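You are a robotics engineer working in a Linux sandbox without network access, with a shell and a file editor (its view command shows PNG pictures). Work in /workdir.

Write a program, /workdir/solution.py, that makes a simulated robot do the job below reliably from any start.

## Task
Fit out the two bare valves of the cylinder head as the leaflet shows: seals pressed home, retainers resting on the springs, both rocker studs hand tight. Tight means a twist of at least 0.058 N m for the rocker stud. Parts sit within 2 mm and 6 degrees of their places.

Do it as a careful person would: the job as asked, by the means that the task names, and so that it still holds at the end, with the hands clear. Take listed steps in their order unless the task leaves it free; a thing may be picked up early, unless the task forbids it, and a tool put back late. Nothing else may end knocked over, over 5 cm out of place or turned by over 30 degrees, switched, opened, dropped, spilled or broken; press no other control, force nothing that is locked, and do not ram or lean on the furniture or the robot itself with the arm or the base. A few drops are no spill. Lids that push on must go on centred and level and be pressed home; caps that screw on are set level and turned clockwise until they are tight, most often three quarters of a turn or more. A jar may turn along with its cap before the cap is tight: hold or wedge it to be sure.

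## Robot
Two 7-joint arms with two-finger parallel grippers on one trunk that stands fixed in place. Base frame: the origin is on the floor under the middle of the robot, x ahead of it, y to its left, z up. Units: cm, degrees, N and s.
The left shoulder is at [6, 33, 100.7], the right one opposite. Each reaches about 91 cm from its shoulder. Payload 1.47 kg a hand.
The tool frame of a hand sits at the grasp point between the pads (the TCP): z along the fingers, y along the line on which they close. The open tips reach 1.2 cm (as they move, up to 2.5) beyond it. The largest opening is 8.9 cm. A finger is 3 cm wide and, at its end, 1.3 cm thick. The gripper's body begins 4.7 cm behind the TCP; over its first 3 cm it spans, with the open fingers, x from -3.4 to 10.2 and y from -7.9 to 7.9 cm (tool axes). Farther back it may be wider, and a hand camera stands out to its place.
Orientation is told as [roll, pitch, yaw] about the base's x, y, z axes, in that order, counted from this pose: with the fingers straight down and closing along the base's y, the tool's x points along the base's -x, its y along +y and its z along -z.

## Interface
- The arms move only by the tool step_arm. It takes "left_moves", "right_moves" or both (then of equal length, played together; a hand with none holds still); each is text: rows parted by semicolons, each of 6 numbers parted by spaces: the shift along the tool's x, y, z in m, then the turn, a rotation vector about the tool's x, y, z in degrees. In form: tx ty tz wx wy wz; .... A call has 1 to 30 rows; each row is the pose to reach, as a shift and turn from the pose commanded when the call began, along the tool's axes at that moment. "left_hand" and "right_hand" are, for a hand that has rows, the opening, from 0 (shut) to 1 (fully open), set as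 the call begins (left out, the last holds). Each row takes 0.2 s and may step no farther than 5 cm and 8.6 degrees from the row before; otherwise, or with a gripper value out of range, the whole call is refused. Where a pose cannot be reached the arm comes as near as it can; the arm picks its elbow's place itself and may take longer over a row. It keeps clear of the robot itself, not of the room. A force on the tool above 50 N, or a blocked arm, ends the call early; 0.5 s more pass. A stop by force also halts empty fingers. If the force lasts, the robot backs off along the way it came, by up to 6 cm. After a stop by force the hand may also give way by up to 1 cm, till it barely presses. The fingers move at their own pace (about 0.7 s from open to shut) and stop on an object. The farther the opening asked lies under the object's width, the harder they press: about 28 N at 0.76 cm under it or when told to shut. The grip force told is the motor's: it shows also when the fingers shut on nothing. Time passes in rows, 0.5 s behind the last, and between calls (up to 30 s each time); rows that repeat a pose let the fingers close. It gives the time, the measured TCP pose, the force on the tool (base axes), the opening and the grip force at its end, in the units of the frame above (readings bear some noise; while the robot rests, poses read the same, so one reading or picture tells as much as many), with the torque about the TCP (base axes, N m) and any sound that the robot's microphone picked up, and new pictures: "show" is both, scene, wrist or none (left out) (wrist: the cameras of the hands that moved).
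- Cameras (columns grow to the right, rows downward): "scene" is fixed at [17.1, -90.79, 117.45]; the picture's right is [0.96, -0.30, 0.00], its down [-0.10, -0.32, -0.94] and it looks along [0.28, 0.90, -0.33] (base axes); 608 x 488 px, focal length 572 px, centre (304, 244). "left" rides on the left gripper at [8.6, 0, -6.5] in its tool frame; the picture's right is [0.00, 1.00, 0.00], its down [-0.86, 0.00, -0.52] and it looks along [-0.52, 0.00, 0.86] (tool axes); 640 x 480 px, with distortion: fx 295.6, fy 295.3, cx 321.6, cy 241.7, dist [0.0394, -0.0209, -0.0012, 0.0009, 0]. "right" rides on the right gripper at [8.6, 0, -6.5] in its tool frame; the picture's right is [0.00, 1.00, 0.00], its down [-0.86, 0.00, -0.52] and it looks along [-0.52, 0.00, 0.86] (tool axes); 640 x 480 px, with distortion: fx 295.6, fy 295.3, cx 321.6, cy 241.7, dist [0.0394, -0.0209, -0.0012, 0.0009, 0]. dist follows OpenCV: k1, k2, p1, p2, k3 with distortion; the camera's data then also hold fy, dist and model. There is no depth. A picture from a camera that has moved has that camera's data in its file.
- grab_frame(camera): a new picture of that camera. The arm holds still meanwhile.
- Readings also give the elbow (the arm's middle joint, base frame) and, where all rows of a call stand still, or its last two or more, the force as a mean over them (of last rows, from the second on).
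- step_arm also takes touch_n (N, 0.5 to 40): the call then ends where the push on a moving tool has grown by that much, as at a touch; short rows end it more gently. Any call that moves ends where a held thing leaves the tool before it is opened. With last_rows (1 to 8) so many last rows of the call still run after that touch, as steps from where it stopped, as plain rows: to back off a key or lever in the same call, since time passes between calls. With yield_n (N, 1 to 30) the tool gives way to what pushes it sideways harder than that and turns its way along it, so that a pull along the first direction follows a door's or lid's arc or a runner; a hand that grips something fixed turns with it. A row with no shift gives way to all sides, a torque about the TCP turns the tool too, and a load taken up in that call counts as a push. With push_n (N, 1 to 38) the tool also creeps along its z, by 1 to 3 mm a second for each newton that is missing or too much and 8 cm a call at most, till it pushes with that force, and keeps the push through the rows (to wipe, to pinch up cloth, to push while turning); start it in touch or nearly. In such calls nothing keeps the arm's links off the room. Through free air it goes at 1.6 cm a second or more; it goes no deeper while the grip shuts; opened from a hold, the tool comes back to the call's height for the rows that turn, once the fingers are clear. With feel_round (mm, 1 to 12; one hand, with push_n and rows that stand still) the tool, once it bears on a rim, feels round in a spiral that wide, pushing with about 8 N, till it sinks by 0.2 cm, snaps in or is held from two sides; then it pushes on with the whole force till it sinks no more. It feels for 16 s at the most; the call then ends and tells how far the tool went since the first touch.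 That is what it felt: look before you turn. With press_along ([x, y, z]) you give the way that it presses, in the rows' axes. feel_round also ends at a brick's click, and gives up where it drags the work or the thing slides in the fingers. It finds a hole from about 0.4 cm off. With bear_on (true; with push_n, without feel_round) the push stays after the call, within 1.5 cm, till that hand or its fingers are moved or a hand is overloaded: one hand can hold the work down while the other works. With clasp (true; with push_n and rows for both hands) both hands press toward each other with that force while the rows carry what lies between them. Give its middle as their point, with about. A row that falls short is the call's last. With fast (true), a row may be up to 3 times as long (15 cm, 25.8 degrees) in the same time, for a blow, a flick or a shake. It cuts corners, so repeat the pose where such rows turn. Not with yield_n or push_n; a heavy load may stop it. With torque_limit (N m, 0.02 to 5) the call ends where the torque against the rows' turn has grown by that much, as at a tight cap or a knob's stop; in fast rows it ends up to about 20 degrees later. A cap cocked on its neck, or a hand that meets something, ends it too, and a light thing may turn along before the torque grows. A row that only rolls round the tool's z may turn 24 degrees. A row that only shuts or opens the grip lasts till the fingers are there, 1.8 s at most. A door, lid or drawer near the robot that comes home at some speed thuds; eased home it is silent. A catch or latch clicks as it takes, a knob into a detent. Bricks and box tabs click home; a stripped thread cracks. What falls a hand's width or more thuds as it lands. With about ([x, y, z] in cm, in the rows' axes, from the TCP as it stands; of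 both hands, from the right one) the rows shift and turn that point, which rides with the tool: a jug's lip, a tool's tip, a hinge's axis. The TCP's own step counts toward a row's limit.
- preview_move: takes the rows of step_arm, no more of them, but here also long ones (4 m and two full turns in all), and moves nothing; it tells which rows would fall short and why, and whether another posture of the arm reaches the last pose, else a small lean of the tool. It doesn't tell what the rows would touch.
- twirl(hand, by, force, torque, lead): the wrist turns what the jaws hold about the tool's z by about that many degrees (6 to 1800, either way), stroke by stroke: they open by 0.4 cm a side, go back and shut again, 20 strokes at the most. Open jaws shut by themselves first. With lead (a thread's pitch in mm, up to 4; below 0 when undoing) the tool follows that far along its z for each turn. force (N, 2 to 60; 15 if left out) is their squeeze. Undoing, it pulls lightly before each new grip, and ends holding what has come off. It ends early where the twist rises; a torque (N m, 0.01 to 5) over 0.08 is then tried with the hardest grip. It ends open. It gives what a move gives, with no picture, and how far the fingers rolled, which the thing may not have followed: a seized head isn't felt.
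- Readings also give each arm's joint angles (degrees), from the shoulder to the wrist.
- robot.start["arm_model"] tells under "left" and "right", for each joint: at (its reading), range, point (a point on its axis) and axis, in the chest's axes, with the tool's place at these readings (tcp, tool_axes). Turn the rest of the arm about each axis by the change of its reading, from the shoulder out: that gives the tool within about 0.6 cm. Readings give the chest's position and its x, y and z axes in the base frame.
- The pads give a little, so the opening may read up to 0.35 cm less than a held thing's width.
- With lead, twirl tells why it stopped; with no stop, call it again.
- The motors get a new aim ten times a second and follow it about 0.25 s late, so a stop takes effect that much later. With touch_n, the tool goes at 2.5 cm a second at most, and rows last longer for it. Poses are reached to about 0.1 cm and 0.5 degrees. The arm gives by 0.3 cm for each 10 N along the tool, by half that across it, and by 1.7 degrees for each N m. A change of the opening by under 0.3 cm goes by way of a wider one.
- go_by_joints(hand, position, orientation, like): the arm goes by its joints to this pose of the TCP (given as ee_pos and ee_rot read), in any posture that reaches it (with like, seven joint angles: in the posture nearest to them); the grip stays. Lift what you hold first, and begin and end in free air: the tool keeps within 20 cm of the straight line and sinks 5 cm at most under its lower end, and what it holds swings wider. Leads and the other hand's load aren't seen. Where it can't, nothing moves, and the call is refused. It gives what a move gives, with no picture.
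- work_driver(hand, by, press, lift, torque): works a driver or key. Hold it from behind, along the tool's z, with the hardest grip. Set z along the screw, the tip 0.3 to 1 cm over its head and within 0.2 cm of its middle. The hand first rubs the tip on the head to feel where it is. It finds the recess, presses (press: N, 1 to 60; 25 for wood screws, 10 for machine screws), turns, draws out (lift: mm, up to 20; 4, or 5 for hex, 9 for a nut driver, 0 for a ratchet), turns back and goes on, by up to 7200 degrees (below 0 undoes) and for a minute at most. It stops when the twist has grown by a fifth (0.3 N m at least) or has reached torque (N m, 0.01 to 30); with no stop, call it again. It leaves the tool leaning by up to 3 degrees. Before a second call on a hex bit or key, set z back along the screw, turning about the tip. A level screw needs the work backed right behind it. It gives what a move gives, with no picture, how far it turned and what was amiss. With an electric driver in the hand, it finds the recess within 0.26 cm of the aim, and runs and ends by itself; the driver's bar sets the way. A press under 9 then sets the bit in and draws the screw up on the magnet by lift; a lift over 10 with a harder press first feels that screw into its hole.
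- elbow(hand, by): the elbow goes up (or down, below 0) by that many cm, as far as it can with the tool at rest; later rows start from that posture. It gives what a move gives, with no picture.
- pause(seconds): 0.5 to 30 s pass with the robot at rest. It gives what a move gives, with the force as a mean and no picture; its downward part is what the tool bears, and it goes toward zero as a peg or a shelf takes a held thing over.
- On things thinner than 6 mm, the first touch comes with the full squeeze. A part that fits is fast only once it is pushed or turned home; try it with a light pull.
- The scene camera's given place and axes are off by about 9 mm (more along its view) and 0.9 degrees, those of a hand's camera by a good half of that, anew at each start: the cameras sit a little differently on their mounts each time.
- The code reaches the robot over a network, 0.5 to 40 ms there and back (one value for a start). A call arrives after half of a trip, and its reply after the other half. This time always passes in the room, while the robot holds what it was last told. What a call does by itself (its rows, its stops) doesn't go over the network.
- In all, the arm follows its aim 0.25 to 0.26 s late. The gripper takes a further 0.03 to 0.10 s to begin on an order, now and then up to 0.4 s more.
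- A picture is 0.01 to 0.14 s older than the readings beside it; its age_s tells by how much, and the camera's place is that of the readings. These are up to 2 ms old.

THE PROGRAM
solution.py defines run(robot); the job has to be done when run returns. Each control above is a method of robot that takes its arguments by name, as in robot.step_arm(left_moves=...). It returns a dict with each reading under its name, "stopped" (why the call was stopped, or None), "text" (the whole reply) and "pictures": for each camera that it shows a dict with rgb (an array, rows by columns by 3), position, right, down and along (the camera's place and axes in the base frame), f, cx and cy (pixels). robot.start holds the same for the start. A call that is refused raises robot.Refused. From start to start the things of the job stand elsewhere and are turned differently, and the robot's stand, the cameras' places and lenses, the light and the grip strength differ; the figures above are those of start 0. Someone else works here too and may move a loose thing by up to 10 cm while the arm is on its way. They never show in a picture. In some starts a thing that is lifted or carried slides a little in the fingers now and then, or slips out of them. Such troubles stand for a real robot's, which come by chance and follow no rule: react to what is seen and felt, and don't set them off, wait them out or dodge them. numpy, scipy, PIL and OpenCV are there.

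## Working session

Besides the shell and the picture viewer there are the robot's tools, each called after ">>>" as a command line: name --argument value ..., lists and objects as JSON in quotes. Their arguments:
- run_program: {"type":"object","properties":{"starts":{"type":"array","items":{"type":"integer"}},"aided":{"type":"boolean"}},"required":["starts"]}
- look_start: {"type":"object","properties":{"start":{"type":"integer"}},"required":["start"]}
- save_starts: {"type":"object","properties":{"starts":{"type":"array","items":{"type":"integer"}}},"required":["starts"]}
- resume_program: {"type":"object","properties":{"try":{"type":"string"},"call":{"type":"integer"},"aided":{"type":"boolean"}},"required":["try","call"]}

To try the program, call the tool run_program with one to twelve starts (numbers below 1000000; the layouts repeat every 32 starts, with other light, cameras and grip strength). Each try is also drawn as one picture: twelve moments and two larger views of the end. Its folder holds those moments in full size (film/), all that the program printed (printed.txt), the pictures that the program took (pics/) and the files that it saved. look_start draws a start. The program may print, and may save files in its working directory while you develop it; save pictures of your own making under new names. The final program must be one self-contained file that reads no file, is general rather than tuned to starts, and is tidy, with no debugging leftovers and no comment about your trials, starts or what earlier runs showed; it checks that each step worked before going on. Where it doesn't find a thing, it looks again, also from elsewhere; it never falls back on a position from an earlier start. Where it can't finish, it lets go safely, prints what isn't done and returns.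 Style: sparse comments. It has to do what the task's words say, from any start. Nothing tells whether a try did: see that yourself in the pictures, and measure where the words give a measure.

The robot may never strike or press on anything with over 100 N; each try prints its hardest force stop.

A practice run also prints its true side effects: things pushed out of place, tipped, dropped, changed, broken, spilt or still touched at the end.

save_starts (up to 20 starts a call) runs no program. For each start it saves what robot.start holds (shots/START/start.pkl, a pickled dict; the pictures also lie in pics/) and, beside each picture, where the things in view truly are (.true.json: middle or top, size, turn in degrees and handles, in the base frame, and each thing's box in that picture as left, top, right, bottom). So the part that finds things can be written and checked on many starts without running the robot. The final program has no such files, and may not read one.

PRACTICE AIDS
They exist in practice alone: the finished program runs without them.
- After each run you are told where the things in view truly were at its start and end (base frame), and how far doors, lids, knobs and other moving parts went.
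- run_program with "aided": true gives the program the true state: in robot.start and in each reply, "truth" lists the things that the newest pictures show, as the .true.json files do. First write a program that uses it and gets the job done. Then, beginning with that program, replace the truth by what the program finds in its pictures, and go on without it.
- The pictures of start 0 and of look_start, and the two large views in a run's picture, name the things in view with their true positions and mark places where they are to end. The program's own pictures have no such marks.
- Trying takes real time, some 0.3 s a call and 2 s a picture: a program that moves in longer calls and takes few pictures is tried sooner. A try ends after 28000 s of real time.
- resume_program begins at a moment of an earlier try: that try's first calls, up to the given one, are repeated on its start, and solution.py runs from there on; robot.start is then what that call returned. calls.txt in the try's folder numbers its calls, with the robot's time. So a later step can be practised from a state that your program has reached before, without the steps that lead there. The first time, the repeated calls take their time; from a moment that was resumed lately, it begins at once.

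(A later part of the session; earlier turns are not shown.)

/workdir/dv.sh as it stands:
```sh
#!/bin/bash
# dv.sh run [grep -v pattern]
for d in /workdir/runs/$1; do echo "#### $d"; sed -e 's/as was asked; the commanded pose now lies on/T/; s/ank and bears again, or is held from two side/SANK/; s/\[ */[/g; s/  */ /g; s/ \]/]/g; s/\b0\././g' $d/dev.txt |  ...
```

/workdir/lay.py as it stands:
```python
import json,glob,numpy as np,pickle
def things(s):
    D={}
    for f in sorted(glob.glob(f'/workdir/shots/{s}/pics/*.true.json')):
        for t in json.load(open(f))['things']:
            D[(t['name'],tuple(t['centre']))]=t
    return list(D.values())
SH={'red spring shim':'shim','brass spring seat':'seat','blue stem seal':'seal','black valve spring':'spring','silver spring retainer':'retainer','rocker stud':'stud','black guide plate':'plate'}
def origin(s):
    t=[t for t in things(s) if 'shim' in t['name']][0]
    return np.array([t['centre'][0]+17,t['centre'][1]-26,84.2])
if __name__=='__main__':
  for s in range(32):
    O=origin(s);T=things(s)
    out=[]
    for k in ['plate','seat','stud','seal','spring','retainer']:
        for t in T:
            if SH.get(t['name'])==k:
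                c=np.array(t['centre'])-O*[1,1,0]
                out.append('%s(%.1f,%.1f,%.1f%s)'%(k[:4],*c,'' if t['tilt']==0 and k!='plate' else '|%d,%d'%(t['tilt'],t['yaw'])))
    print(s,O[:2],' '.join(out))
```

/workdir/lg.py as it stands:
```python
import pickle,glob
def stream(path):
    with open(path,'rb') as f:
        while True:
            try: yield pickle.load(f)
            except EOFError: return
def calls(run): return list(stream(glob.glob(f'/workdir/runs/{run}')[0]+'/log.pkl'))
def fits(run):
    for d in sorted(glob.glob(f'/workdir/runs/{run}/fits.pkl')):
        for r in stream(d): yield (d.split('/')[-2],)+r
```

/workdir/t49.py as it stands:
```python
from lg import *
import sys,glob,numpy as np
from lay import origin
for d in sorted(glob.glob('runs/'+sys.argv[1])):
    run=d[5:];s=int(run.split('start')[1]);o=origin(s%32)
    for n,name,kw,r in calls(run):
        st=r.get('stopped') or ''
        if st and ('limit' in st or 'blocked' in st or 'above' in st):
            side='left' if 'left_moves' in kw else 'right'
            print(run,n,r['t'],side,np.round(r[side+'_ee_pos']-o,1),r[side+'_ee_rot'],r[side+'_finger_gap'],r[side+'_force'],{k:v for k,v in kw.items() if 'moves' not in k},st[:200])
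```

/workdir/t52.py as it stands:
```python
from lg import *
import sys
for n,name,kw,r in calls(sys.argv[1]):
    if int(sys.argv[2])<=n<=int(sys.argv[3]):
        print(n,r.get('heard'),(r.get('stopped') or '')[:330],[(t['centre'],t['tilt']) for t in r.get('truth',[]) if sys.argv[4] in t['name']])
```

>>> run_program --starts '[1027,1059,1091,1123,1024,1047,1048,1050]' --aided true

```text
start 1027: the program ran to its end; ended at 198 s after 82 calls; force stops 0; side effects: none; picture: runs/034_start1027/film.png
truly, at the start (base frame, cm): brass spring seat middle [43.5, 22.2, 76.0], turned 90.0 degrees; black valve spring middle [39.6, 32.8, 75.5], turned 160.0 degrees; silver spring retainer middle [43.5, -3.9, 75.8], turned 90.0 degrees; brass spring seat middle [43.5, 17.6, 76.0], turned 90.0 degrees; black valve spring middle [36.7, 19.1, 75.5], turned -174.0 degrees; silver spring retainer middle [43.5, -8.5, 75.8], turned 90.0 degrees; red spring shim middle [43.5, 27.0, 75.7], turned 90.0 degrees; black guide plate middle [44.3, -22.2, 76.4], turned -90.0 degrees; blue stem seal middle [35.5, 4.5, 73.7], turned 23.0 degrees; rocker stud middle [35.9, 10.7, 73.8], turned 101.0 degrees; blue stem seal middle [34.6, 28.6, 73.7], turned 107.0 degrees; rocker stud middle [50.1, -26.0, 75.9], turned -16.0 degrees; white mailer right inner wall middle [47.5, 56.6, 73.1], turned to -0.0 degrees (shut 90.0, open 0.0); white mailer right wall top middle [47.5, 60.0, 73.1], turned to -0.0 degrees (shut 90.0, open 0.0); green stem seal box middle [62.5, 52.5, 73.9], turned -95.0 degrees; white mailer right outer wall middle [47.5, 63.5, 73.1], turned to -0.0 degrees (shut 90.0, open 0.0)
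truly, at the end (base frame, cm): brass spring seat middle [43.5, 22.2, 76.0], turned 90.0 degrees; black valve spring middle [39.6, 32.8, 75.5], turned 160.0 degrees; silver spring retainer middle [43.5, -3.9, 75.8], turned 90.0 degrees; brass spring seat middle [43.5, 17.6, 76.0], turned 90.0 degrees; black valve spring middle [36.7, 19.1, 75.5], turned -174.0 degrees; silver spring retainer middle [43.5, -8.5, 75.8], turned 90.0 degrees; red spring shim middle [43.5, 27.0, 75.7], turned 90.0 degrees; black guide plate middle [44.3, -22.2, 76.4], turned -90.0 degrees; blue stem seal middle [35.5, 4.5, 73.7], turned 23.0 degrees; rocker stud middle [35.7, 10.6, 73.8], turned 102.0 degrees; blue stem seal middle [34.6, 28.6, 73.7], turned 107.0 degrees; rocker stud middle [50.1, -26.0, 75.9], turned -16.0 degrees; black cover nut middle [55.7, -67.3, 82.7], turned -90.0 degrees; black cover nut middle [57.5, -58.4, 82.7], turned -90.0 degrees; gold pump cover middle [57.5, -63.0, 81.4], turned -90.0 degrees; black cover nut middle [59.2, -67.3, 82.7], turned -90.0 degrees
truly, parts that move: white mailer right inner wall turns from 90 (shut) to 0 (open) degrees: -0 at the start, -0 to -0 on the way, -0 at the end; white mailer right wall top turns from 90 (shut) to 0 (open) degrees: -0 at the start, -0 to -0 on the way, -0 at the end; white mailer right outer wall turns from 90 (shut) to 0 (open) degrees: -0 at the start, -0 to -0 on the way, -0 at the end; white mailer right front ear turns from 90 (shut) to 0 (open) degrees: -0 at the start, -0 to -0 on the way, -0 at the end; white mailer front wall turns from 90 (shut) to 0 (open) degrees: 0 at the start, 0 to 0 on the way, 0 at the end

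start 1059: the program ran to its end; ended at 204 s after 84 calls; force stops 0; side effects: none; picture: runs/034_start1059/film.png
truly, at the start (base frame, cm): brass spring seat middle [43.5, 22.2, 76.0], turned 90.0 degrees; black valve spring middle [39.6, 32.8, 75.5], turned 160.0 degrees; silver spring retainer middle [43.5, -3.9, 75.8], turned 90.0 degrees; brass spring seat middle [43.5, 17.6, 76.0], turned 90.0 degrees; black valve spring middle [36.7, 19.1, 75.5], turned -174.0 degrees; silver spring retainer middle [43.5, -8.5, 75.8], turned 90.0 degrees; red spring shim middle [43.5, 27.0, 75.7], turned 90.0 degrees; black guide plate middle [44.3, -22.2, 76.4], turned -90.0 degrees; blue stem seal middle [35.5, 4.5, 73.7], turned 23.0 degrees; rocker stud middle [35.9, 10.7, 73.8], turned 101.0 degrees; blue stem seal middle [34.6, 28.6, 73.7], turned 107.0 degrees; rocker stud middle [50.1, -26.0, 75.9], turned -16.0 degrees
truly, at the end (base frame, cm): brass spring seat middle [43.5, 22.2, 76.0], turned 90.0 degrees; black valve spring middle [39.6, 32.8, 75.5], turned 160.0 degrees; silver spring retainer middle [43.5, -3.9, 75.8], turned 90.0 degrees; brass spring seat middle [43.5, 17.6, 76.0], turned 90.0 degrees; black valve spring middle [36.7, 19.1, 75.5], turned -174.0 degrees; silver spring retainer middle [43.5, -8.5, 75.8], turned 90.0 degrees; red spring shim middle [43.5, 27.0, 75.7], turned 90.0 degrees; black guide plate middle [44.3, -22.2, 76.4], turned -90.0 degrees; blue stem seal middle [35.5, 4.5, 73.7], turned 23.0 degrees; rocker stud middle [36.0, 10.6, 73.8], turned 101.0 degrees; blue stem seal middle [34.6, 28.6, 73.7], turned 107.0 degrees; rocker stud middle [50.1, -26.0, 75.9], turned -16.0 degrees; black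 cover nut middle [55.8, -67.3, 82.7], turned -90.0 degrees; black cover nut middle [59.3, -67.3, 82.7], turned -90.0 degrees; black cover nut middle [57.5, -58.4, 82.7], turned -90.0 degrees; gold pump cover middle [57.5, -62.9, 81.4], turned -90.0 degrees
truly, parts that move: white mailer right front ear turns from 90 (shut) to 0 (open) degrees: -0 at the start, -0 to -0 on the way, -0 at the end; white mailer front wall turns from 90 (shut) to 0 (open) degrees: 0 at the start, 0 to 0 on the way, 0 at the end; white mailer right outer wall turns from 90 (shut) to 0 (open) degrees: -0 at the start, -0 to -0 on the way, -0 at the end; white mailer right wall top turns from 90 (shut) to 0 (open) degrees: -0 at the start, -0 to -0 on the way, -0 at the end; white mailer right inner wall turns from 90 (shut) to 0 (open) degrees: -0 at the start, -0 to -0 on the way, -0 at the end

start 1091: the program ran to its end; ended at 206 s after 84 calls; force stops 0; side effects: none; picture: runs/034_start1091/film.png
truly, at the start (base frame, cm): brass spring seat middle [43.5, 22.2, 76.0], turned 90.0 degrees; black valve spring middle [39.6, 32.8, 75.5], turned 160.0 degrees; silver spring retainer middle [43.5, -3.9, 75.8], turned 90.0 degrees; brass spring seat middle [43.5, 17.6, 76.0], turned 90.0 degrees; black valve spring middle [36.7, 19.1, 75.5], turned -174.0 degrees; silver spring retainer middle [43.5, -8.5, 75.8], turned 90.0 degrees; red spring shim middle [43.5, 27.0, 75.7], turned 90.0 degrees; black guide plate middle [44.3, -22.2, 76.4], turned -90.0 degrees; blue stem seal middle [35.5, 4.5, 73.7], turned 23.0 degrees; rocker stud middle [35.9, 10.7, 73.8], turned 101.0 degrees; blue stem seal middle [34.6, 28.6, 73.7], turned 107.0 degrees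; rocker stud middle [50.1, -26.0, 75.9], turned -16.0 degrees
truly, at the end (base frame, cm): brass spring seat middle [43.5, 22.2, 76.0], turned 90.0 degrees; black valve spring middle [39.6, 32.8, 75.5], turned 160.0 degrees; silver spring retainer middle [43.5, -3.9, 75.8], turned 90.0 degrees; brass spring seat middle [43.5, 17.6, 76.0], turned 90.0 degrees; black valve spring middle [36.7, 19.1, 75.5], turned -174.0 degrees; silver spring retainer middle [43.5, -8.5, 75.8], turned 90.0 degrees; red spring shim middle [43.5, 27.0, 75.7], turned 90.0 degrees; black guide plate middle [44.3, -22.2, 76.4], turned -90.0 degrees; blue stem seal middle [35.5, 4.5, 73.7], turned 23.0 degrees; rocker stud middle [36.2, 10.8, 73.8], turned 103.0 degrees; blue stem seal middle [34.6, 28.6, 73.7], turned 107.0 degrees; rocker stud middle [50.1, -26.0, 75.9], turned -16.0 degrees; black cover nut middle [55.8, -67.3, 82.7], turned -90.0 degrees; black cover nut middle [57.5, -58.4, 82.7], turned -90.0 degrees; gold pump cover middle [57.5, -62.9, 81.4], turned -90.0 degrees; black cover nut middle [59.3, -67.3, 82.7], turned -90.0 degrees
truly, parts that move: white mailer right front ear turns from 90 (shut) to 0 (open) degrees: -0 at the start, -0 to -0 on the way, -0 at the end; white mailer front wall turns from 90 (shut) to 0 (open) degrees: 0 at the start, 0 to 0 on the way, 0 at the end; white mailer right outer wall turns from 90 (shut) to 0 (open) degrees: -0 at the start, -0 to -0 on the way, -0 at the end; white mailer right wall top turns from 90 (shut) to 0 (open) degrees: -0 at the start, -0 to -0 on the way, -0 at the end

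start 1123: the program ran to its end; ended at 210 s after 84 calls; force stops 0; side effects: none; picture: runs/034_start1123/film.png
truly, at the start (base frame, cm): brass spring seat middle [43.5, 22.2, 76.0], turned 90.0 degrees; black valve spring middle [39.6, 32.8, 75.5], turned 160.0 degrees; silver spring retainer middle [43.5, -3.9, 75.8], turned 90.0 degrees; brass spring seat middle [43.5, 17.6, 76.0], turned 90.0 degrees; black valve spring middle [36.7, 19.1, 75.5], turned -174.0 degrees; silver spring retainer middle [43.5, -8.5, 75.8], turned 90.0 degrees; red spring shim middle [43.5, 27.0, 75.7], turned 90.0 degrees; black guide plate middle [44.3, -22.2, 76.4], turned -90.0 degrees; blue stem seal middle [35.5, 4.5, 73.7], turned 23.0 degrees; rocker stud middle [35.9, 10.7, 73.8], turned 101.0 degrees; blue stem seal middle [34.6, 28.6, 73.7], turned 107.0 degrees; rocker stud middle [50.1, -26.0, 75.9], turned -16.0 degrees; white mailer right inner wall middle [47.5, 56.6, 73.1], turned to -0.0 degrees (shut 90.0, open 0.0); white mailer right wall top middle [47.5, 60.0, 73.1], turned to -0.0 degrees (shut 90.0, open 0.0); green stem seal box middle [62.5, 52.5, 73.9], turned -95.0 degrees
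truly, at the end (base frame, cm): brass spring seat middle [43.5, 22.2, 76.0], turned 90.0 degrees; black valve spring middle [39.6, 32.8, 75.5], turned 160.0 degrees; silver spring retainer middle [43.5, -3.9, 75.8], turned 90.0 degrees; brass spring seat middle [43.5, 17.6, 76.0], turned 90.0 degrees; black valve spring middle [36.7, 19.1, 75.5], turned -174.0 degrees; silver spring retainer middle [43.5, -8.5, 75.8], turned 90.0 degrees; red spring shim middle [43.5, 27.0, 75.7], turned 90.0 degrees; black guide plate middle [44.3, -22.2, 76.4], turned -90.0 degrees; blue stem seal middle [35.5, 4.5, 73.7], turned 23.0 degrees; rocker stud middle [36.0, 10.7, 73.8], turned 103.0 degrees; blue stem seal middle [34.6, 28.6, 73.7], turned 107.0 degrees; black cover nut middle [55.8, -67.3, 82.7], turned -90.0 degrees; black cover nut middle [59.3, -67.3, 82.7], turned -90.0 degrees; black cover nut middle [57.5, -58.4, 82.7], turned -90.0 degrees; gold pump cover middle [57.5, -62.9, 81.4], turned -90.0 degrees; blue gear housing middle [57.5, -62.9, 79.2], turned -90.0 degrees
truly, parts that move: white mailer right inner wall turns from 90 (shut) to 0 (open) degrees: -0 at the start, -0 to -0 on the way, -0 at the end; white mailer right wall top turns from 90 (shut) to 0 (open) degrees: -0 at the start, -0 to -0 on the way, -0 at the end; white mailer right front ear turns from 90 (shut) to 0 (open) degrees: -0 at the start, -0 to -0 on the way, -0 at the end; white mailer front wall turns from 90 (shut) to 0 (open) degrees: 0 at the start, 0 to 0 on the way, 0 at the end; white mailer right outer wall turns from 90 (shut) to 0 (open) degrees: -0 at the start, -0 to -0 on the way, -0 at the end

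start 1024: the program ran to its end; ended at 202 s after 74 calls; force stops 0; side effects: none; picture: runs/034_start1024/film.png
truly, at the start (base frame, cm): brass spring seat middle [33.5, 7.2, 76.0], turned 90.0 degrees; black valve spring middle [28.2, 10.6, 75.5], turned -177.0 degrees; silver spring retainer middle [33.5, -18.9, 75.8], turned 90.0 degrees; brass spring seat middle [33.5, 2.6, 76.0], turned 90.0 degrees; black valve spring middle [25.8, -37.6, 75.5], turned -132.0 degrees; silver spring retainer middle [33.0, -25.2, 75.4], turned 93.0 degrees; red spring shim middle [33.5, 12.0, 75.7], turned 90.0 degrees; black guide plate middle [34.3, -36.4, 76.4], turned -95.0 degrees; blue stem seal middle [37.7, 2.0, 73.7], turned -147.0 degrees; rocker stud middle [24.4, 0.4, 75.9], turned 8.0 degrees; blue stem seal middle [29.1, -5.1, 73.7], turned 124.0 degrees; rocker stud middle [25.8, -10.2, 73.8], turned 89.0 degrees; valve gear leaflet middle [78.5, -13.3, 98.3], turned -90.0 degrees; green stem seal box middle [52.5, 37.5, 73.9], turned -95.0 degrees; white mailer right inner wall middle [37.5, 41.6, 73.1], turned to -0.0 degrees (shut 90.0, open 0.0); white mailer right wall top middle [37.5, 45.0, 73.1], turned to -0.0 degrees (shut 90.0, open 0.0)
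truly, at the end (base frame, cm): brass spring seat middle [33.5, 7.2, 76.0], turned 90.0 degrees; black valve spring middle [28.2, 10.6, 75.5], turned -177.0 degrees; silver spring retainer middle [33.5, -18.9, 75.8], turned 90.0 degrees; brass spring seat middle [33.5, 2.6, 76.0], turned 90.0 degrees; black valve spring middle [25.8, -37.6, 75.5], turned -132.0 degrees; silver spring retainer middle [33.0, -25.2, 75.4], turned 93.0 degrees; red spring shim middle [33.5, 12.0, 75.7], turned 90.0 degrees; black guide plate middle [34.3, -36.4, 76.4], turned -95.0 degrees; blue stem seal middle [37.7, 2.0, 73.7], turned -147.0 degrees; rocker stud middle [24.4, 0.4, 75.9], turned 8.0 degrees; blue stem seal middle [29.1, -5.1, 73.7], turned 124.0 degrees; rocker stud middle [26.2, -10.2, 73.8], turned 89.0 degrees; black cover nut middle [47.5, -73.4, 82.7], turned -90.0 degrees; gold pump cover middle [47.5, -78.0, 81.4], turned -90.0 degrees; black cover nut middle [45.7, -82.3, 82.7], turned -90.0 degrees; yellow nut driver middle [54.5, -62.0, 80.4], turned -90.0 degrees
truly, parts that move: white mailer right inner wall turns from 90 (shut) to 0 (open) degrees: -0 at the start, -0 to -0 on the way, -0 at the end; white mailer right wall top turns from 90 (shut) to 0 (open) degrees: -0 at the start, -0 to -0 on the way, -0 at the end; white mailer left outer wall turns from 90 (shut) to 0 (open) degrees: -0 at the start, -0 to -0 on the way, -0 at the end; white mailer left back ear turns from 90 (shut) to 0 (open) degrees: 0 at the start, 0 to 0 on the way, 0 at the end; white mailer left front ear turns from 90 (shut) to 0 (open) degrees: -0 at the start, -0 to -0 on the way, -0 at the end; white mailer right front ear turns from 90 (shut) to 0 (open) degrees: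 -0 at the start, -0 to -0 on the way, -0 at the end
the fingers met something on their way to the stud

start 1047: the program ran to its end; ended at 404 s after 152 calls; force stops 0; side effects: none; picture: runs/034_start1047/film.png
truly, at the start (base frame, cm): brass spring seat middle [48.5, 27.2, 76.0], turned 90.0 degrees; black valve spring middle [39.3, 8.1, 75.5], turned 69.0 degrees; silver spring retainer middle [48.5, 1.1, 75.8], turned 90.0 degrees; brass spring seat middle [48.5, 22.6, 76.0], turned 90.0 degrees; black valve spring middle [42.6, -10.2, 75.5], turned -156.0 degrees; silver spring retainer middle [48.5, -3.5, 75.8], turned 90.0 degrees; red spring shim middle [48.5, 32.0, 75.7], turned 90.0 degrees; black guide plate middle [49.2, -16.7, 76.4], turned -80.0 degrees; blue stem seal middle [52.3, 7.8, 73.9], turned -89.0 degrees; rocker stud middle [41.5, 13.2, 73.8], turned 79.0 degrees; blue stem seal middle [38.6, 21.7, 73.7], turned 136.0 degrees; rocker stud middle [41.3, -20.6, 75.9], turned 12.0 degrees; white mailer right inner wall middle [52.5, 61.6, 73.1], turned to -0.0 degrees (shut 90.0, open 0.0); white mailer right wall top middle [52.5, 65.0, 73.1], turned to -0.0 degrees (shut 90.0, open 0.0); white mailer right front ear middle [44.3, 69.8, 73.1], turned to -0.0 degrees (shut 90.0, open 0.0); white mailer right outer wall middle [52.5, 68.5, 73.1], turned to -0.0 degrees (shut 90.0, open 0.0)
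truly, at the end (base frame, cm): brass spring seat middle [48.5, 27.2, 76.0], turned 90.0 degrees; black valve spring middle [39.3, 8.1, 75.5], turned 69.0 degrees; silver spring retainer middle [48.5, 1.1, 75.8], turned 90.0 degrees; brass spring seat middle [48.5, 22.6, 76.0], turned 90.0 degrees; black valve spring middle [42.6, -10.2, 75.5], turned -156.0 degrees; silver spring retainer middle [48.5, -3.5, 75.8], turned 90.0 degrees; red spring shim middle [48.5, 32.0, 75.7], turned 90.0 degrees; black guide plate middle [49.2, -16.7, 76.4], turned -80.0 degrees; blue stem seal middle [65.5, 9.2, 86.0], turned -1.0 degrees; rocker stud middle [41.6, 13.4, 73.8], turned 80.0 degrees; blue stem seal middle [65.5, 14.0, 86.0], turned 7.0 degrees; rocker stud middle [41.3, -20.6, 75.9], turned 12.0 degrees; black cover nut middle [60.8, -62.3, 82.7], turned -90.0 degrees; white mailer right front ear middle [44.3, 69.8, 73.1], turned to -0.0 degrees (shut 90.0, open 0.0); white mailer front wall middle [44.2, 80.0, 73.1], turned to 0.0 degrees (shut 90.0, open 0.0); white mailer right outer wall middle [52.5, 68.5, 73.1], turned to -0.0 degrees (shut 90.0, open 0.0)
truly, parts that move: white mailer right inner wall turns from 90 (shut) to 0 (open) degrees: -0 at the start, -0 to -0 on the way, -0 at the end; white mailer right wall top turns from 90 (shut) to 0 (open) degrees: -0 at the start, -0 to -0 on the way, -0 at the end; white mailer right front ear turns from 90 (shut) to 0 (open) degrees: -0 at the start, -0 to -0 on the way, -0 at the end; white mailer right outer wall turns from 90 (shut) to 0 (open) degrees: -0 at the start, -0 to -0 on the way, -0 at the end; white mailer front wall turns from 90 (shut) to 0 (open) degrees: 0 at the start, 0 to 0 on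 the way, 0 at the end

start 1048: the program ran to its end; ended at 394 s after 137 calls; force stops 0; side effects: none; picture: runs/034_start1048/film.png
truly, at the start (base frame, cm): brass spring seat middle [43.5, 27.2, 76.0], turned 90.0 degrees; black valve spring middle [38.1, 16.2, 75.5], turned -119.0 degrees; silver spring retainer middle [43.5, 1.1, 75.8], turned 90.0 degrees; brass spring seat middle [43.5, 22.6, 76.0], turned 90.0 degrees; black valve spring middle [38.1, -10.3, 75.5], turned -51.0 degrees; silver spring retainer middle [43.9, -9.1, 75.1], turned 83.0 degrees; red spring shim middle [43.5, 32.0, 75.7], turned 90.0 degrees; black guide plate middle [44.5, -17.8, 76.4], turned -92.0 degrees; blue stem seal middle [38.4, 9.7, 73.7], turned -136.0 degrees; rocker stud middle [40.7, -24.1, 75.9], turned -101.0 degrees; blue stem seal middle [51.4, -2.6, 73.7], turned -118.0 degrees; rocker stud middle [47.3, 15.3, 75.9], turned -50.0 degrees
truly, at the end (base frame, cm): brass spring seat middle [43.5, 27.2, 76.0], turned 90.0 degrees; black valve spring middle [38.1, 16.2, 75.5], turned -119.0 degrees; silver spring retainer middle [43.5, 1.1, 75.8], turned 90.0 degrees; brass spring seat middle [43.5, 22.6, 76.0], turned 90.0 degrees; black valve spring middle [38.1, -10.3, 75.5], turned -51.0 degrees; silver spring retainer middle [43.9, -9.1, 75.1], turned 83.0 degrees; red spring shim middle [43.5, 32.0, 75.7], turned 90.0 degrees; black guide plate middle [44.5, -17.8, 76.4], turned -92.0 degrees; blue stem seal middle [60.5, 9.2, 86.0], turned -148.0 degrees; rocker stud middle [40.7, -24.1, 75.9], turned -101.0 degrees; blue stem seal middle [60.5, 14.0, 86.0], turned 17.0 degrees; rocker stud middle [47.3, 15.3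, 75.9], turned -50.0 degrees; black cover nut middle [55.8, -62.3, 82.7], turned -90.0 degrees; black cover nut middle [59.3, -62.3, 82.7], turned -90.0 degrees; gold pump cover middle [57.5, -57.9, 81.4], turned -90.0 degrees; black cover nut middle [57.5, -53.4, 82.7], turned -90.0 degrees
truly, parts that move: white mailer right front ear turns from 90 (shut) to 0 (open) degrees: -0 at the start, -0 to -0 on the way, -0 at the end; white mailer right outer wall turns from 90 (shut) to 0 (open) degrees: -0 at the start, -0 to -0 on the way, -0 at the end; white mailer right wall top turns from 90 (shut) to 0 (open) degrees: -0 at the start, -0 to -0 on the way, -0 at the end; white mailer right inner wall turns from 90 (shut) to 0 (open) degrees: -0 at the start, -0 to -0 on the way, -0 at the end

start 1050: the program ran to its end; ended at 784 s after 232 calls; force stops 0; side effects: none; picture: runs/034_start1050/film.png
truly, at the start (base frame, cm): brass spring seat middle [43.5, 7.2, 76.0], turned 90.0 degrees; black valve spring middle [36.9, -1.2, 75.5], turned 101.0 degrees; silver spring retainer middle [43.6, -17.2, 75.4], turned 87.0 degrees; brass spring seat middle [43.6, 0.0, 75.7], turned 87.0 degrees; black valve spring middle [50.1, 14.4, 75.5], turned 3.0 degrees; silver spring retainer middle [43.5, -23.5, 75.8], turned 90.0 degrees; red spring shim middle [43.5, 12.0, 75.7], turned 90.0 degrees; black guide plate middle [44.3, -37.2, 76.4], turned -90.0 degrees; blue stem seal middle [38.8, -10.7, 73.7], turned -82.0 degrees; rocker stud middle [35.3, -28.5, 75.9], turned 157.0 degrees; blue stem seal middle [52.6, -11.9, 73.9], turned -69.0 degrees; rocker stud middle [48.2, -13.4, 75.9], turned 92.0 degrees
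truly, at the end (base frame, cm): brass spring seat middle [43.5, 7.2, 76.0], turned 90.0 degrees; black valve spring middle [36.9, -1.2, 75.5], turned 101.0 degrees; silver spring retainer middle [43.6, -17.1, 75.4], turned 87.0 degrees; brass spring seat middle [43.6, 0.0, 75.7], turned 87.0 degrees; black valve spring middle [50.1, 14.4, 75.5], turned 3.0 degrees; silver spring retainer middle [43.5, -23.5, 75.8], turned 90.0 degrees; red spring shim middle [43.5, 12.0, 75.7], turned 90.0 degrees; black guide plate middle [44.3, -37.2, 76.4], turned -90.0 degrees; blue stem seal middle [60.5, -6.0, 86.0], turned -119.0 degrees; rocker stud middle [35.3, -28.5, 75.9], turned 157.0 degrees; blue stem seal middle [60.5, -10.7, 86.1], turned 178.0 degrees; rocker stud middle [44.4, 24.2, 75.9], turned 32.0 degrees; black cover nut middle [57.5, -73.4, 82.7], turned -90.0 degrees; black cover nut middle [55.8, -82.3, 82.7], turned -90.0 degrees; gold pump cover middle [57.5, -77.9, 81.4], turned -90.0 degrees; blue gear housing middle [57.5, -77.9, 79.2], turned -90.0 degrees
truly, parts that move: white mailer front wall turns from 90 (shut) to 0 (open) degrees: 0 at the start, 0 to 0 on the way, 0 at the end; white mailer right front ear turns from 90 (shut) to 0 (open) degrees: -0 at the start, -0 to -0 on the way, -0 at the end; white mailer back wall turns from 90 (shut) to 0 (open) degrees: -0 at the start, -0 to -0 on the way, -0 at the end; white mailer right inner wall turns from 90 (shut) to 0 (open) degrees: -0 at the start, -0 to -0 on the way, -0 at the end; white mailer right wall top turns from 90 (shut) to 0 (open) degrees: -0 at the start, -0 to -0 on the way, -0 at the end; white mailer right outer wall turns from 90 (shut) to 0 (open) degrees: -0 at the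 start, -0 to -0 on the way, -0 at the end
the seal is not where it was
```

```bash
cd /workdir; ./dv.sh '034_*' 'survey|felt|pick |held|grip|low' | cut -c1-130 | grep -v "plan == stud" | awk '/####/{print} /!!|UP/{u++} /!!|seal/{print}' | head -70; grep -c UP runs/034*/dev.txt; grep -h "plan == stud" runs/034*1027/dev.txt runs/034*1024/dev.txt runs/034*1047/dev.txt | cut -c1-120
```

```text
#### /workdir/runs/034_start1024
 70 192 !! the fingers met something on their way to the stud
#### /workdir/runs/034_start1027
#### /workdir/runs/034_start1047
 86 226 plan == seal [-26.9 15.7 -10.4] left b0 e0.1/.0 c2.3(.6,.9,.5) t0 gap1.3 way2 
102 260 placed seal h10 s1.11 d [.01 -.01 .03] at [-. 7.97 1.08] l1.8 ERR [.01 -.05 .02] l0
102 260 plan == seal [-13.2 1.8 -10.3] left b114 e1.7/.1 c14.6(2.1,1.8,.6) t24 gap1.3 way2 REST [-16. 38. -10.]
117 314 plan == seal [-16. 37.9 -10.3] left b38 e-.1/-.7 c9.1(2.6,3.4,2.8) t52 gap1.3 way2 
134 372 placed seal h5 s0.99 d [.01 -.03 .13] at [.01 3.19 1.18] l0.5 ERR [.01 -.01 .02] l0
134 372 plan == seal [. 3.2 1.9] left b0 e0.1/.0 c1.6(.6,.5,.5) t0 gap1.3 way2 
149 398 placed seal h6 s1.05 d [-. -. .03] at [. 3.23 1.08] l1.5 ERR [-. .01 .02] l0
#### /workdir/runs/034_start1048
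 22 81 plan == seal [-9.1 -8.6 -10.5] left b38 e1.1/.3 c12.9(5.4,4.4,1.2) t38 gap1.3 way5 REST [-16. 38. -10.]
 54 155 plan == seal [-15.8 38.1 -10.5] left b0 e0.1/.0 c2.2(.6,.8,.5) t0 gap1.3 way2 
 71 213 placed seal h10 s1.05 d [.02 .01 .03] at [.02 7.98 1.08] l1.1 ERR [.02 -.04 .02] l0
 71 213 plan == seal [-22.1 3.6 -10.5] left b142 e0.4/.2 c21.5(6.6,1.7,2.9) t37 gap1.3 way2 REST [-16. 38. -10.]
 99 306 plan == seal [-16.1 37.8 -10.3] left b38 e-.1/-.7 c9.3(2.6,3.4,2.7) t51 gap1.3 way2 
117 365 placed seal h4 s0.97 d [.01 .01 .12] at [.01 3.23 1.17] l0.7 ERR [.01 .03 .01] l0
117 365 plan == seal [. 3.2 1.9] left b0 e0.1/.0 c1.6(.6,.5,.5) t0 gap1.3 way2 
134 388 placed seal h7 s1.06 d [.02 .01 .04] at [.01 3.23 1.09] l1.0 ERR [.02 .02 .03] l0
#### /workdir/runs/034_start1050
 22 77 plan == seal [-21.7 3.3 -10.4] left b0 e0.1/.5 c2.0(.8,.8,.5) t0 gap1.3 way2 
 37 102 placed seal h6 s1.11 d [. .01 .01] at [-.02 7.97 1.06] l1.6 ERR [. -.03 -.] l0
144 452 plan == seal [-11.1 3.2 -10.3] left b148 e1.1/.9 c25.2(3.8,4.8,4.6) t58 gap1.3 way5 REST [-24. 4. -10.]
168 538 plan == seal [-24. 3.9 -10.3] left b45 e0.2/-.2 c8.3(2.7,3.0,2.3) t45 gap1.3 way2 
171 575 !! the seal is not where it was
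189 620 plan == seal [-24.2 4.6 -10.3] left b45 e0.2/-.2 c8.7(2.7,3.0,2.3) t44 gap1.3 way2 
193 653 plan == seal [-24.2 4.6 -10.3] right b90 e0.7/-.5 c11.6(.8,.5,.9) t0 gap1.3 way2 REST [-12. 38. -10.]
208 711 plan == seal [-12. 37.9 -10.3] right b45 e0.2/-.2 c8.4(2.7,2.8,2.6) t45 gap1.3 way2 
228 776 placed seal h3 s0.99 d [.02 .03 .13] at [.02 3.24 1.18] l0.5 ERR [.02 -.06 .02] l0
#### /workdir/runs/034_start1059
#### /workdir/runs/034_start1091
#### /workdir/runs/034_start1123
runs/034_start1024/dev.txt:3
runs/034_start1027/dev.txt:4
runs/034_start1047/dev.txt:4
runs/034_start1048/dev.txt:0
runs/034_start1050/dev.txt:0
runs/034_start1059/dev.txt:4
runs/034_start1091/dev.txt:4
runs/034_start1123/dev.txt:4
 22   76 plan == stud [-24.6   9.7 -10.4] right b58 e4.0/0.3 c9.7(2.3,3.6,3.4) t38 gap1.3 way2 REST [-16. -37.  -8.]
 38  114 plan == stud [-24.6   9.7 -10.4] right b45 e3.1/-0.5 c9.9(2.9,6.0,1.0) t50 gap1.3 way2 REST [-16. -37.  -8.]
 53  142 plan == stud [-24.4   9.8 -10.5] right b38 e1.1/-0.6 c10.0(2.4,6.5,1.1) t56 gap1.3 way2 REST [-16. -37.  -8.]
 65  164 plan == stud [-24.6   9.7 -10.5] right b38 e1.1/-0.6 c10.0(2.4,6.5,1.1) t56 gap1.3 way2 REST [-16. -37.  -8.]
 25   85 plan == stud [-24.6   3.8 -10.4] left b45 e3.1/-0.5 c9.5(2.9,5.6,1.1) t51 gap1.3 way2 REST [-16.  38.  -8.]
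 37  112 plan == stud [-24.4   3.7 -10.3] left b52 e3.6/-0.3 c8.4(1.9,4.9,1.6) t42 gap1.3 way2 REST [-16.  38.  -8.]
 50  140 plan == stud [-24.3   3.7 -10.3] left b52 e3.6/-0.3 c8.5(1.9,5.0,1.6) t43 gap1.3 way2 REST [-16.  38.  -8.]
 63  169 plan == stud [-24.3   3.8 -10.4] left b32 e3.4/-0.8 c10.1(2.9,6.6,0.5) t63 gap0.7 way2 REST [-16.  38.  -8.]
 23   77 plan == stud [-24.    7.2 -10.4] right b38 e4.4/-0.8 c11.1(3.3,6.7,0.7) t58 gap1.3 way2 REST [-16. -37.  -8.]
 40  112 plan == stud [-23.8   7.2 -10.4] right b45 e4.3/-0.7 c11.5(4.4,6.1,1.0) t54 gap1.3 way2 REST [-16. -37.  -8.]
 52  135 plan == stud [-23.9   7.2 -10.4] left b105 e2.1/0.5 c10.6(1.5,0.6,0.2) t4 gap1.3 way2 REST [-16.  38. -10.]
 68  189 plan == stud [-23.8   7.3 -10.4] right b38 e4.4/-0.8 c11.2(3.3,6.9,0.7) t57 gap1.3 way2 REST [-16. -37.  -8.]
```

```bash
cd /workdir; ./dv.sh '034_start1050' | tail -12 | cut -c1-150; python3 t52.py 034_start1050 222 229 seal | cut -c1-260; ./dv.sh '034_start1047' | sed -n '/^117 /,$p' | cut -c1-150;  ./dv.sh '034_start1048' | sed -n '/^ 99 /,/^117 /p' | cut -c1-150
```

```text
216 752 pick off [-.04 .08 -.08] False
217 753 grip 1.76/1.74 27.9 [-.5, -.3, 2.6]
220 760 held seal h3 s0.87 d [.16 -.02 .16] at [.08 3.09 6.38] l0.2 ERR [.18 -.11 .02] l2
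220 760 SLID 1.07 [.37 -.1 .1] 4
221 761 held seal h3 s0.85 d [.13 -.02 .15] at [.07 3.21 6.39] l3.4 ERR [.23 -.08 .03] l2
221 761 SLID 1.06 [.28 -.08 .12] 1
222 762 low [-.01 .06 4.61] [1.2, .3, .5] T [-.3 .19 4.61] l2
224 765 low [.11 -.08 3.25] T [-.1, -.4, .7] T [-.1 .08 3.21] l2
225 772 low [.26 -.07 .] SANK [-.3, .3, 1.0] T [. .09 .01] l2
226 773 low [.23 -.05 -.02] [-4.6, -2.0, 11.6] T [.01 .09 .01] l2
228 776 placed seal h3 s0.99 d [.02 .03 .13] at [.02 3.24 1.18] l0.5 ERR [.02 -.06 .02] l0
232 784 end real 1643 cpu 864
222 None  [([60.5, -6.0, 86.0], 0), ([60.2, -10.6, 90.6], 2)]
223 None stopped in row 2 (right hand): the force on the tool changed by as much as was asked; the commanded pose now lies on the row's line, as far along as the tool got [([60.5, -6.0, 86.0], 0), ([60.3, -10.8, 89.3], 2)]
224 None stopped in row 1 (right hand): the force on the tool changed by as much as was asked; the commanded pose now lies on the row's line, as far along as the tool got [([60.5, -6.0, 86.0], 0), ([60.4, -10.7, 89.2], 2)]
225 None stopped in row 2 (right hand): it sank and bears again, or is held from two sides; the commanded pose is now the measured one [([60.5, -6.0, 86.0], 0), ([60.5, -10.7, 86.0], 2)]
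226 None  [([60.5, -6.0, 86.0], 0), ([60.5, -10.7, 86.0], 2)]
227 None  [([60.5, -6.0, 86.0], 0), ([60.5, -10.7, 86.1], 0)]
228 None  [([60.5, -6.0, 86.0], 0), ([60.5, -10.7, 86.1], 0)]
229 None  [([60.5, -6.0, 86.0], 0), ([60.5, -10.7, 86.1], 0)]
117 314 plan == seal [-16. 37.9 -10.3] left b38 e-.1/-.7 c9.1(2.6,3.4,2.8) t52 gap1.3 way2 
120 350 pick seal h1 s0.98 d [.06 .07 -.] at [-15.94 37.24 -10.32] l91.0 ERR [.06 -.12 -.04] l90
123 355 pick off [-.08 .01 -.06] False
124 356 grip 1.73/1.74 27.3 [.2, .4, -1.0]
127 362 held seal h3 s1.01 d [-. .01 -.02] at [-.09 3.22 6.13] l0.4 ERR [.11 .02 -.03] l1
129 364 low [.08 .02 4.6] [.1, -.1, .0] T [. -.01 4.61] l1
131 368 low [.07 -.04 .05] T [-.6, .0, .4] T [. -.01 .11] l0
132 370 low [.05 -.11 .] [-3.6, 2.4, 9.1] T [.01 -.01 .01] l1
134 372 placed seal h5 s0.99 d [.01 -.03 .13] at [.01 3.19 1.18] l0.5 ERR [.01 -.01 .02] l0
134 372 plan == seal [. 3.2 1.9] left b0 e0.1/.0 c1.6(.6,.5,.5) t0 gap1.3 way2 
136 377 pick seal h6 s1.11 d [.01 -.01 .01] at [.02 3.18 1.19] l0.5 ERR [.02 -.03 .03] l0
138 381 pick off [.1 -.07 -.] False
139 382 grip 1.78/1.74 28.0 [-1.4, -.8, .2]
142 385 held seal h8 s0.95 d [-.02 -.09 -.01] at [-.04 3.31 6.3] l0.5 ERR [.06 -.1 .04] l2
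144 387 low [.02 -.01 4.55] [.3, -.7, .0] T [-. .09 4.51] l2
146 390 low [.11 .01 3.28] T [-1.1, -1.4, .0] T [.1 .08 3.21] l2
147 396 low [.05 -.07 .03] SANK snap [.5, -1.0, .5] T [. -.02 .01] l0
149 398 placed seal h6 s1.05 d [-. -. .03] at [. 3.23 1.08] l1.5 ERR [-. .01 .02] l0
152 404 end real 698 cpu 213
 99 306 survey [4, 3, 17, 16, 5, 6, 6, 4, 13, 14, 5, 1] [60.46 6. 84.32] shim1.44 seal0.80 seat1.11 seat1.08 late1.04 ring0.94 ring0.93 stud0.85 stud0
 99 306 plan == seal [-16.1 37.8 -10.3] left b38 e-.1/-.7 c9.3(2.6,3.4,2.7) t51 gap1.3 way2 
102 342 pick seal h1 s0.91 d [.01 -.05 -.] at [-16.07 37.03 -10.33] l91.4 ERR [.03 -.13 -.04] l90
105 347 pick off [-.06 -.07 -.01] False
106 348 grip 1.79/1.74 25.2 [.2, -.4, -1.0]
109 354 held seal h2 s0.86 d [.03 .01 -.02] at [-.03 3.23 6.29] l0.4 ERR [.18 .03 -.07] l2
112 357 low [.04 -.04 4.54] [.3, -.5, -.4] T [-.1 -.02 4.61] l2
114 361 low [.16 -.03 .51] T [.1, .3, .7] T [. -.02 .61] l2
115 363 low [.11 -.01 -.02] [-2.0, 3.8, 10.1] T [.01 -.01 .11] l2
117 365 placed seal h4 s0.97 d [.01 .01 .12] at [.01 3.23 1.17] l0.7 ERR [.01 .03 .01] l0
```

```bash
cd /workdir; ./dv.sh '028_start151' | grep -B6 "^322 .*placed seal" | cut -c1-150; ./dv.sh '031_start248' | grep -B5 "^398 .*placed seal" | cut -c1-150; ./dv.sh '031_start250' | grep -B5 "^378 .*placed seal" | cut -c1-150; ./dv.sh '034_start1024' | tail -6 | cut -c1-150; NB=1 python3 t49.py '034_*'
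```

```text
314 638 held seal h3 s0.72 d [-.01 .04 -.04] at [-.21 2.85 6.55] l5.4 ERR [-.04 .08 -.01] l5
314 638 SLID .82 [.16 .53 -.22] 0
316 640 low [-.04 -.05 4.59] [-.2, -.3, -.6] T [-.2 -.62 4.91] l5
318 642 low [-.05 -.14 3.87] T [.1, -.1, 1.2] T [-.2 -.62 4.11] l5
319 651 low [.19 .56 .48] SANK [.8, 1.2, 1.2] T [. .1 .71] l6
320 652 low [.25 .59 -.01] [-2.1, 1.2, 8.6] T [.01 -.01 .21] l2
322 654 placed seal h3 s0.99 d [.01 .02 .12] at [.01 3.25 1.17] l0.9 ERR [.01 -.06 .01] l0
387 871 grip 1.71/1.74 27.4 [.2, -.3, .5]
391 881 held seal h2 s0.93 d [.08 .03 .05] at [.08 3.24 6.47] l0.6 ERR [.19 .04 .01] l1
393 883 low [-.01 .07 4.76] [-.2, .3, -.4] T [-.1 .08 4.71] l1
395 886 low [.1 -.02 1.15] T [-.3, 2.1, -1.4] T [. -.01 1.21] l1
396 888 low [.11 -.05 .04] [-2.0, 2.9, 6.8] T [. -.02 .11] l0
398 890 placed seal h4 s0.99 d [.01 -.04 .12] at [.02 3.18 1.17] l0.2 ERR [.01 -.02 .01] l0
367 847 grip 1.74/1.74 28.1 [.4, .2, -1.0]
370 852 held seal h4 s0.83 d [.03 .04 -.02] at [.06 3.27 6.19] l0.9 ERR [.07 -.02 -.07] l1
371 854 low [-.03 -. 4.6] [.0, .5, .0] T [-.1 -.01 4.71] l1
375 859 low [.01 -.07 1.52] T [1.7, -.4, .1] T [. -.02 1.51] l0
376 860 low [.12 .04 .01] [.5, 1.5, 8.8] T [.01 -.02 .01] l0
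378 863 placed seal h4 s0.96 d [. -. .1] at [. 3.22 1.15] l0.5 ERR [. .01 -.01] l0
 63 169 plan == stud [-24.3 3.8 -10.4] left b32 e3.4/-.8 c10.1(2.9,6.6,.5) t63 gap0.7 way2 REST [-16. 38. -8.]
 65 183 pick stud h5 s1.04 d [.08 -.03 .] at [-21.36 3.74 -9.97] l97.6 ERR [.05 -. .04] l96
 69 189 pick off [.06 . .69] False
 70 192 !! the fingers met something on their way to the stud
 70 192 END [([24.4, .4, 75.9], 0), ([26.2, -10.2, 73.8], 96)]
 74 202 end real 339 cpu 84
```

```bash
cd /workdir; ./dv.sh '034_start1050' | sed -n '/^ 37 /,/^208 /p' | grep -v -E "placed|held" | cut -c1-175; ./dv.sh '033_start282' | grep -E "fish|seal" | grep -v -E "placed|held" | cut -c1-140 | head -20
```

```text
 37 102 plan == stud [-12.3 .5 -8.3] left b0 e4.5/.0 c0.9(.0,.5,.0) t0 gap1.3 way2 REST [-16. 38. -8.]
 39 134 pick stud h4 s0.68 d [-.01 -.01 -.] at [-12.36 .52 -11.18] l0.3 ERR [-.06 -.06 .04] l0
 43 140 pick off [.07 -.03 .09] False
 44 141 grip .97/.86 27.8 [-.1, -.6, -.4]
 49 150 put down [.01 .07 .09] T [-.1 .11 .08] l1
 55 192 fish down [-.93 .01 -.07] True 30 left
 57 194 fish in [-.61 -.14 -.04] True [.1, .0, 3.0]
 58 196 fish grip .01 [-2.9, -.4, 6.3]
 60 199 fish out [-3.11 -.03 .15] .01 stopped in row 2 (left hand): the force on the tool changed (array([-8. , 2.3, -10.3]), 90, -56.0, array([-7.94476672, 2.12669307, -
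 79 241 survey [1, 2, 12, 12, 2, 3, 4, 2, 13, 15, 4, 3] [60.43 -13.93 84.21] shim1.39 seal0.87 seat1.23 seat1.18 late0.99 ring1.06 ring0.95 stud0.83 stud0.82 iner0.52 ine
 86 287 fish down [-.79 .03 -.08] True 30 left
 88 290 fish in [.53 -.02 -.08] True [-.2, .2, .1]
 89 291 fish grip 1.5 [-3.5, 2.9, 6.0]
 91 294 fish out [-2.54 -.03 .29] .02 (array([-7.9, 2.9, -10.3]), 90, -56.0, array([-8.04016234, 2.33673995, -10.31074483]))
111 340 survey [3, 3, 14, 17, 5, 7, 8, 5, 14, 14, 6, 3] [60.43 -13.94 84.21] shim1.46 seal0.72 seat1.22 seat1.12 late0.98 ring1.01 ring0.98 stud0.92 stud0.84 iner0.54 ine
118 394 fish down [-.92 .01 -.] True 30 left
120 397 fish in [.54 .08 .02] True [-.1, .4, -.7]
121 398 fish grip 2.0 [-.4, .1, -.5]
122 400 fish out [-2.54 .08 .15] 2.0 (array([-11.1, 3.1, -10.1]), 89, -53.0, array([-7.96568526, 2.88254433, -10.32644711]))
144 452 survey [3, 6, 13, 17, 3, 6, 5, 5, 18, 17, 6, 7] [60.43 -13.94 84.22] shim1.41 seal0.85 seat1.21 seat1.19 late0.92 ring1.05 ring0.97 stud0.90 stud0.80 iner0.50 ine
144 452 plan == seal [-11.1 3.2 -10.3] left b148 e1.1/.9 c25.2(3.8,4.8,4.6) t58 gap1.3 way5 REST [-24. 4. -10.]
152 505 pick seal h4 s0.96 d [.01 .04 .] at [-11.71 2.82 -10.35] l88.4 ERR [-.03 .07 -.03] l90
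156 510 pick off [.01 -.11 -.13] False
157 511 grip 1.79/1.74 27.5 [.4, .5, 1.4]
166 534 put down [.01 -.08 .07] T [. -.1 .33] l93
168 538 plan == seal [-24. 3.9 -10.3] left b45 e0.2/-.2 c8.3(2.7,3.0,2.3) t45 gap1.3 way2 
171 575 pick seal h0 s1.11 d [-.2 .69 -.] at [-24.92 4.6 -10.35] l89.0 ERR [.02 .01 -.04] l88
171 575 !! the seal is not where it was
189 620 survey [4, 2, 17, 13, 3, 1, 3, 4, 16, 15, 4, 3] [60.43 -13.95 84.2] shim1.38 seal0.89 seat1.20 seat1.13 late0.95 ring1.03 ring0.96 stud0.89 stud0.84 iner0.48 iner
189 620 plan == seal [-24.2 4.6 -10.3] left b45 e0.2/-.2 c8.7(2.7,3.0,2.3) t44 gap1.3 way2 
192 653 left hand would fall short: row 13, 14, 15, 16 (row 13: the arm is stretched; short by .4 cm and 15.0 degrees; another posture of the arm reaches the last pose)
193 653 plan == seal [-24.2 4.6 -10.3] right b90 e0.7/-.5 c11.6(.8,.5,.9) t0 gap1.3 way2 REST [-12. 38. -10.]
197 689 pick seal h0 s1.09 d [.03 .01 -.] at [-24.92 4.62 -10.34] l89.9 ERR [.02 .02 -.04] l88
199 693 pick off [.05 .04 -.] False
200 694 grip 1.78/1.74 28.5 [.7, .6, -.3]
206 706 put down [.03 -.05 -.04] T [-. . .04] l89
208 711 plan == seal [-12. 37.9 -10.3] right b45 e0.2/-.2 c8.4(2.7,2.8,2.6) t45 gap1.3 way2 
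 17 45 survey [4, 4, 16, 15, 4, 3, 5, 2, 17, 12, 3, 1] [60.47 -14. 84.04] shim1.39 seal1.05 seal0.93 seat1.21 seat1.12 late0.94 ring1.02 rin
287 568 plan == seal [-21.7 3.3 -10.4] right b0 e0.1/.5 c2.0(.8,.8,.5) t0 gap1.3 way2 
289 573 pick seal h0 s1.03 d [.01 -.01 .] at [-21.69 3.3 -11.17] l0.4 ERR [.02 . .07] l0
307 639 fish down [-.83 -.04 -.08] True 30 left
309 643 fish in [.64 .03 -.06] True [-.7, .6, -.1]
310 644 fish grip 1.79 [-1.5, -.1, 1.6]
311 646 fish out [-2.35 -.05 .05] 1.79 (array([-10.8, 2.2, -10.3]), 90, -81.0, array([-7.93050447, 2.11940759, -10.32721901]))
328 690 survey [1, 2, 9, 12, 2, 2, 4, 2, 11, 14, 4, 3] [60.48 -14. 84.16] seal0.86 ring1.07 ring0.97 iner0.53 iner0.51
328 690 plan == seal [-10.8 2.2 -10.3] left b114 e1.2/.1 c13.5(.9,2.0,.4) t24 gap1.3 way5 REST [-16. 38. -10.]
333 732 pick seal h2 s0.88 d [.07 . .01] at [-11.47 2.04 -10.28] l93.2 ERR [.06 -.05 -.02] l90
344 752 plan == seal [-16. 38. -10.3] left b45 e0.2/-.2 c8.6(2.7,3.2,2.3) t45 gap1.3 way2 
346 785 pick seal h1 s0.99 d [-.01 -. -.] at [-15.99 37.29 -10.32] l91.6 ERR [.01 .03 -.04] l90
```

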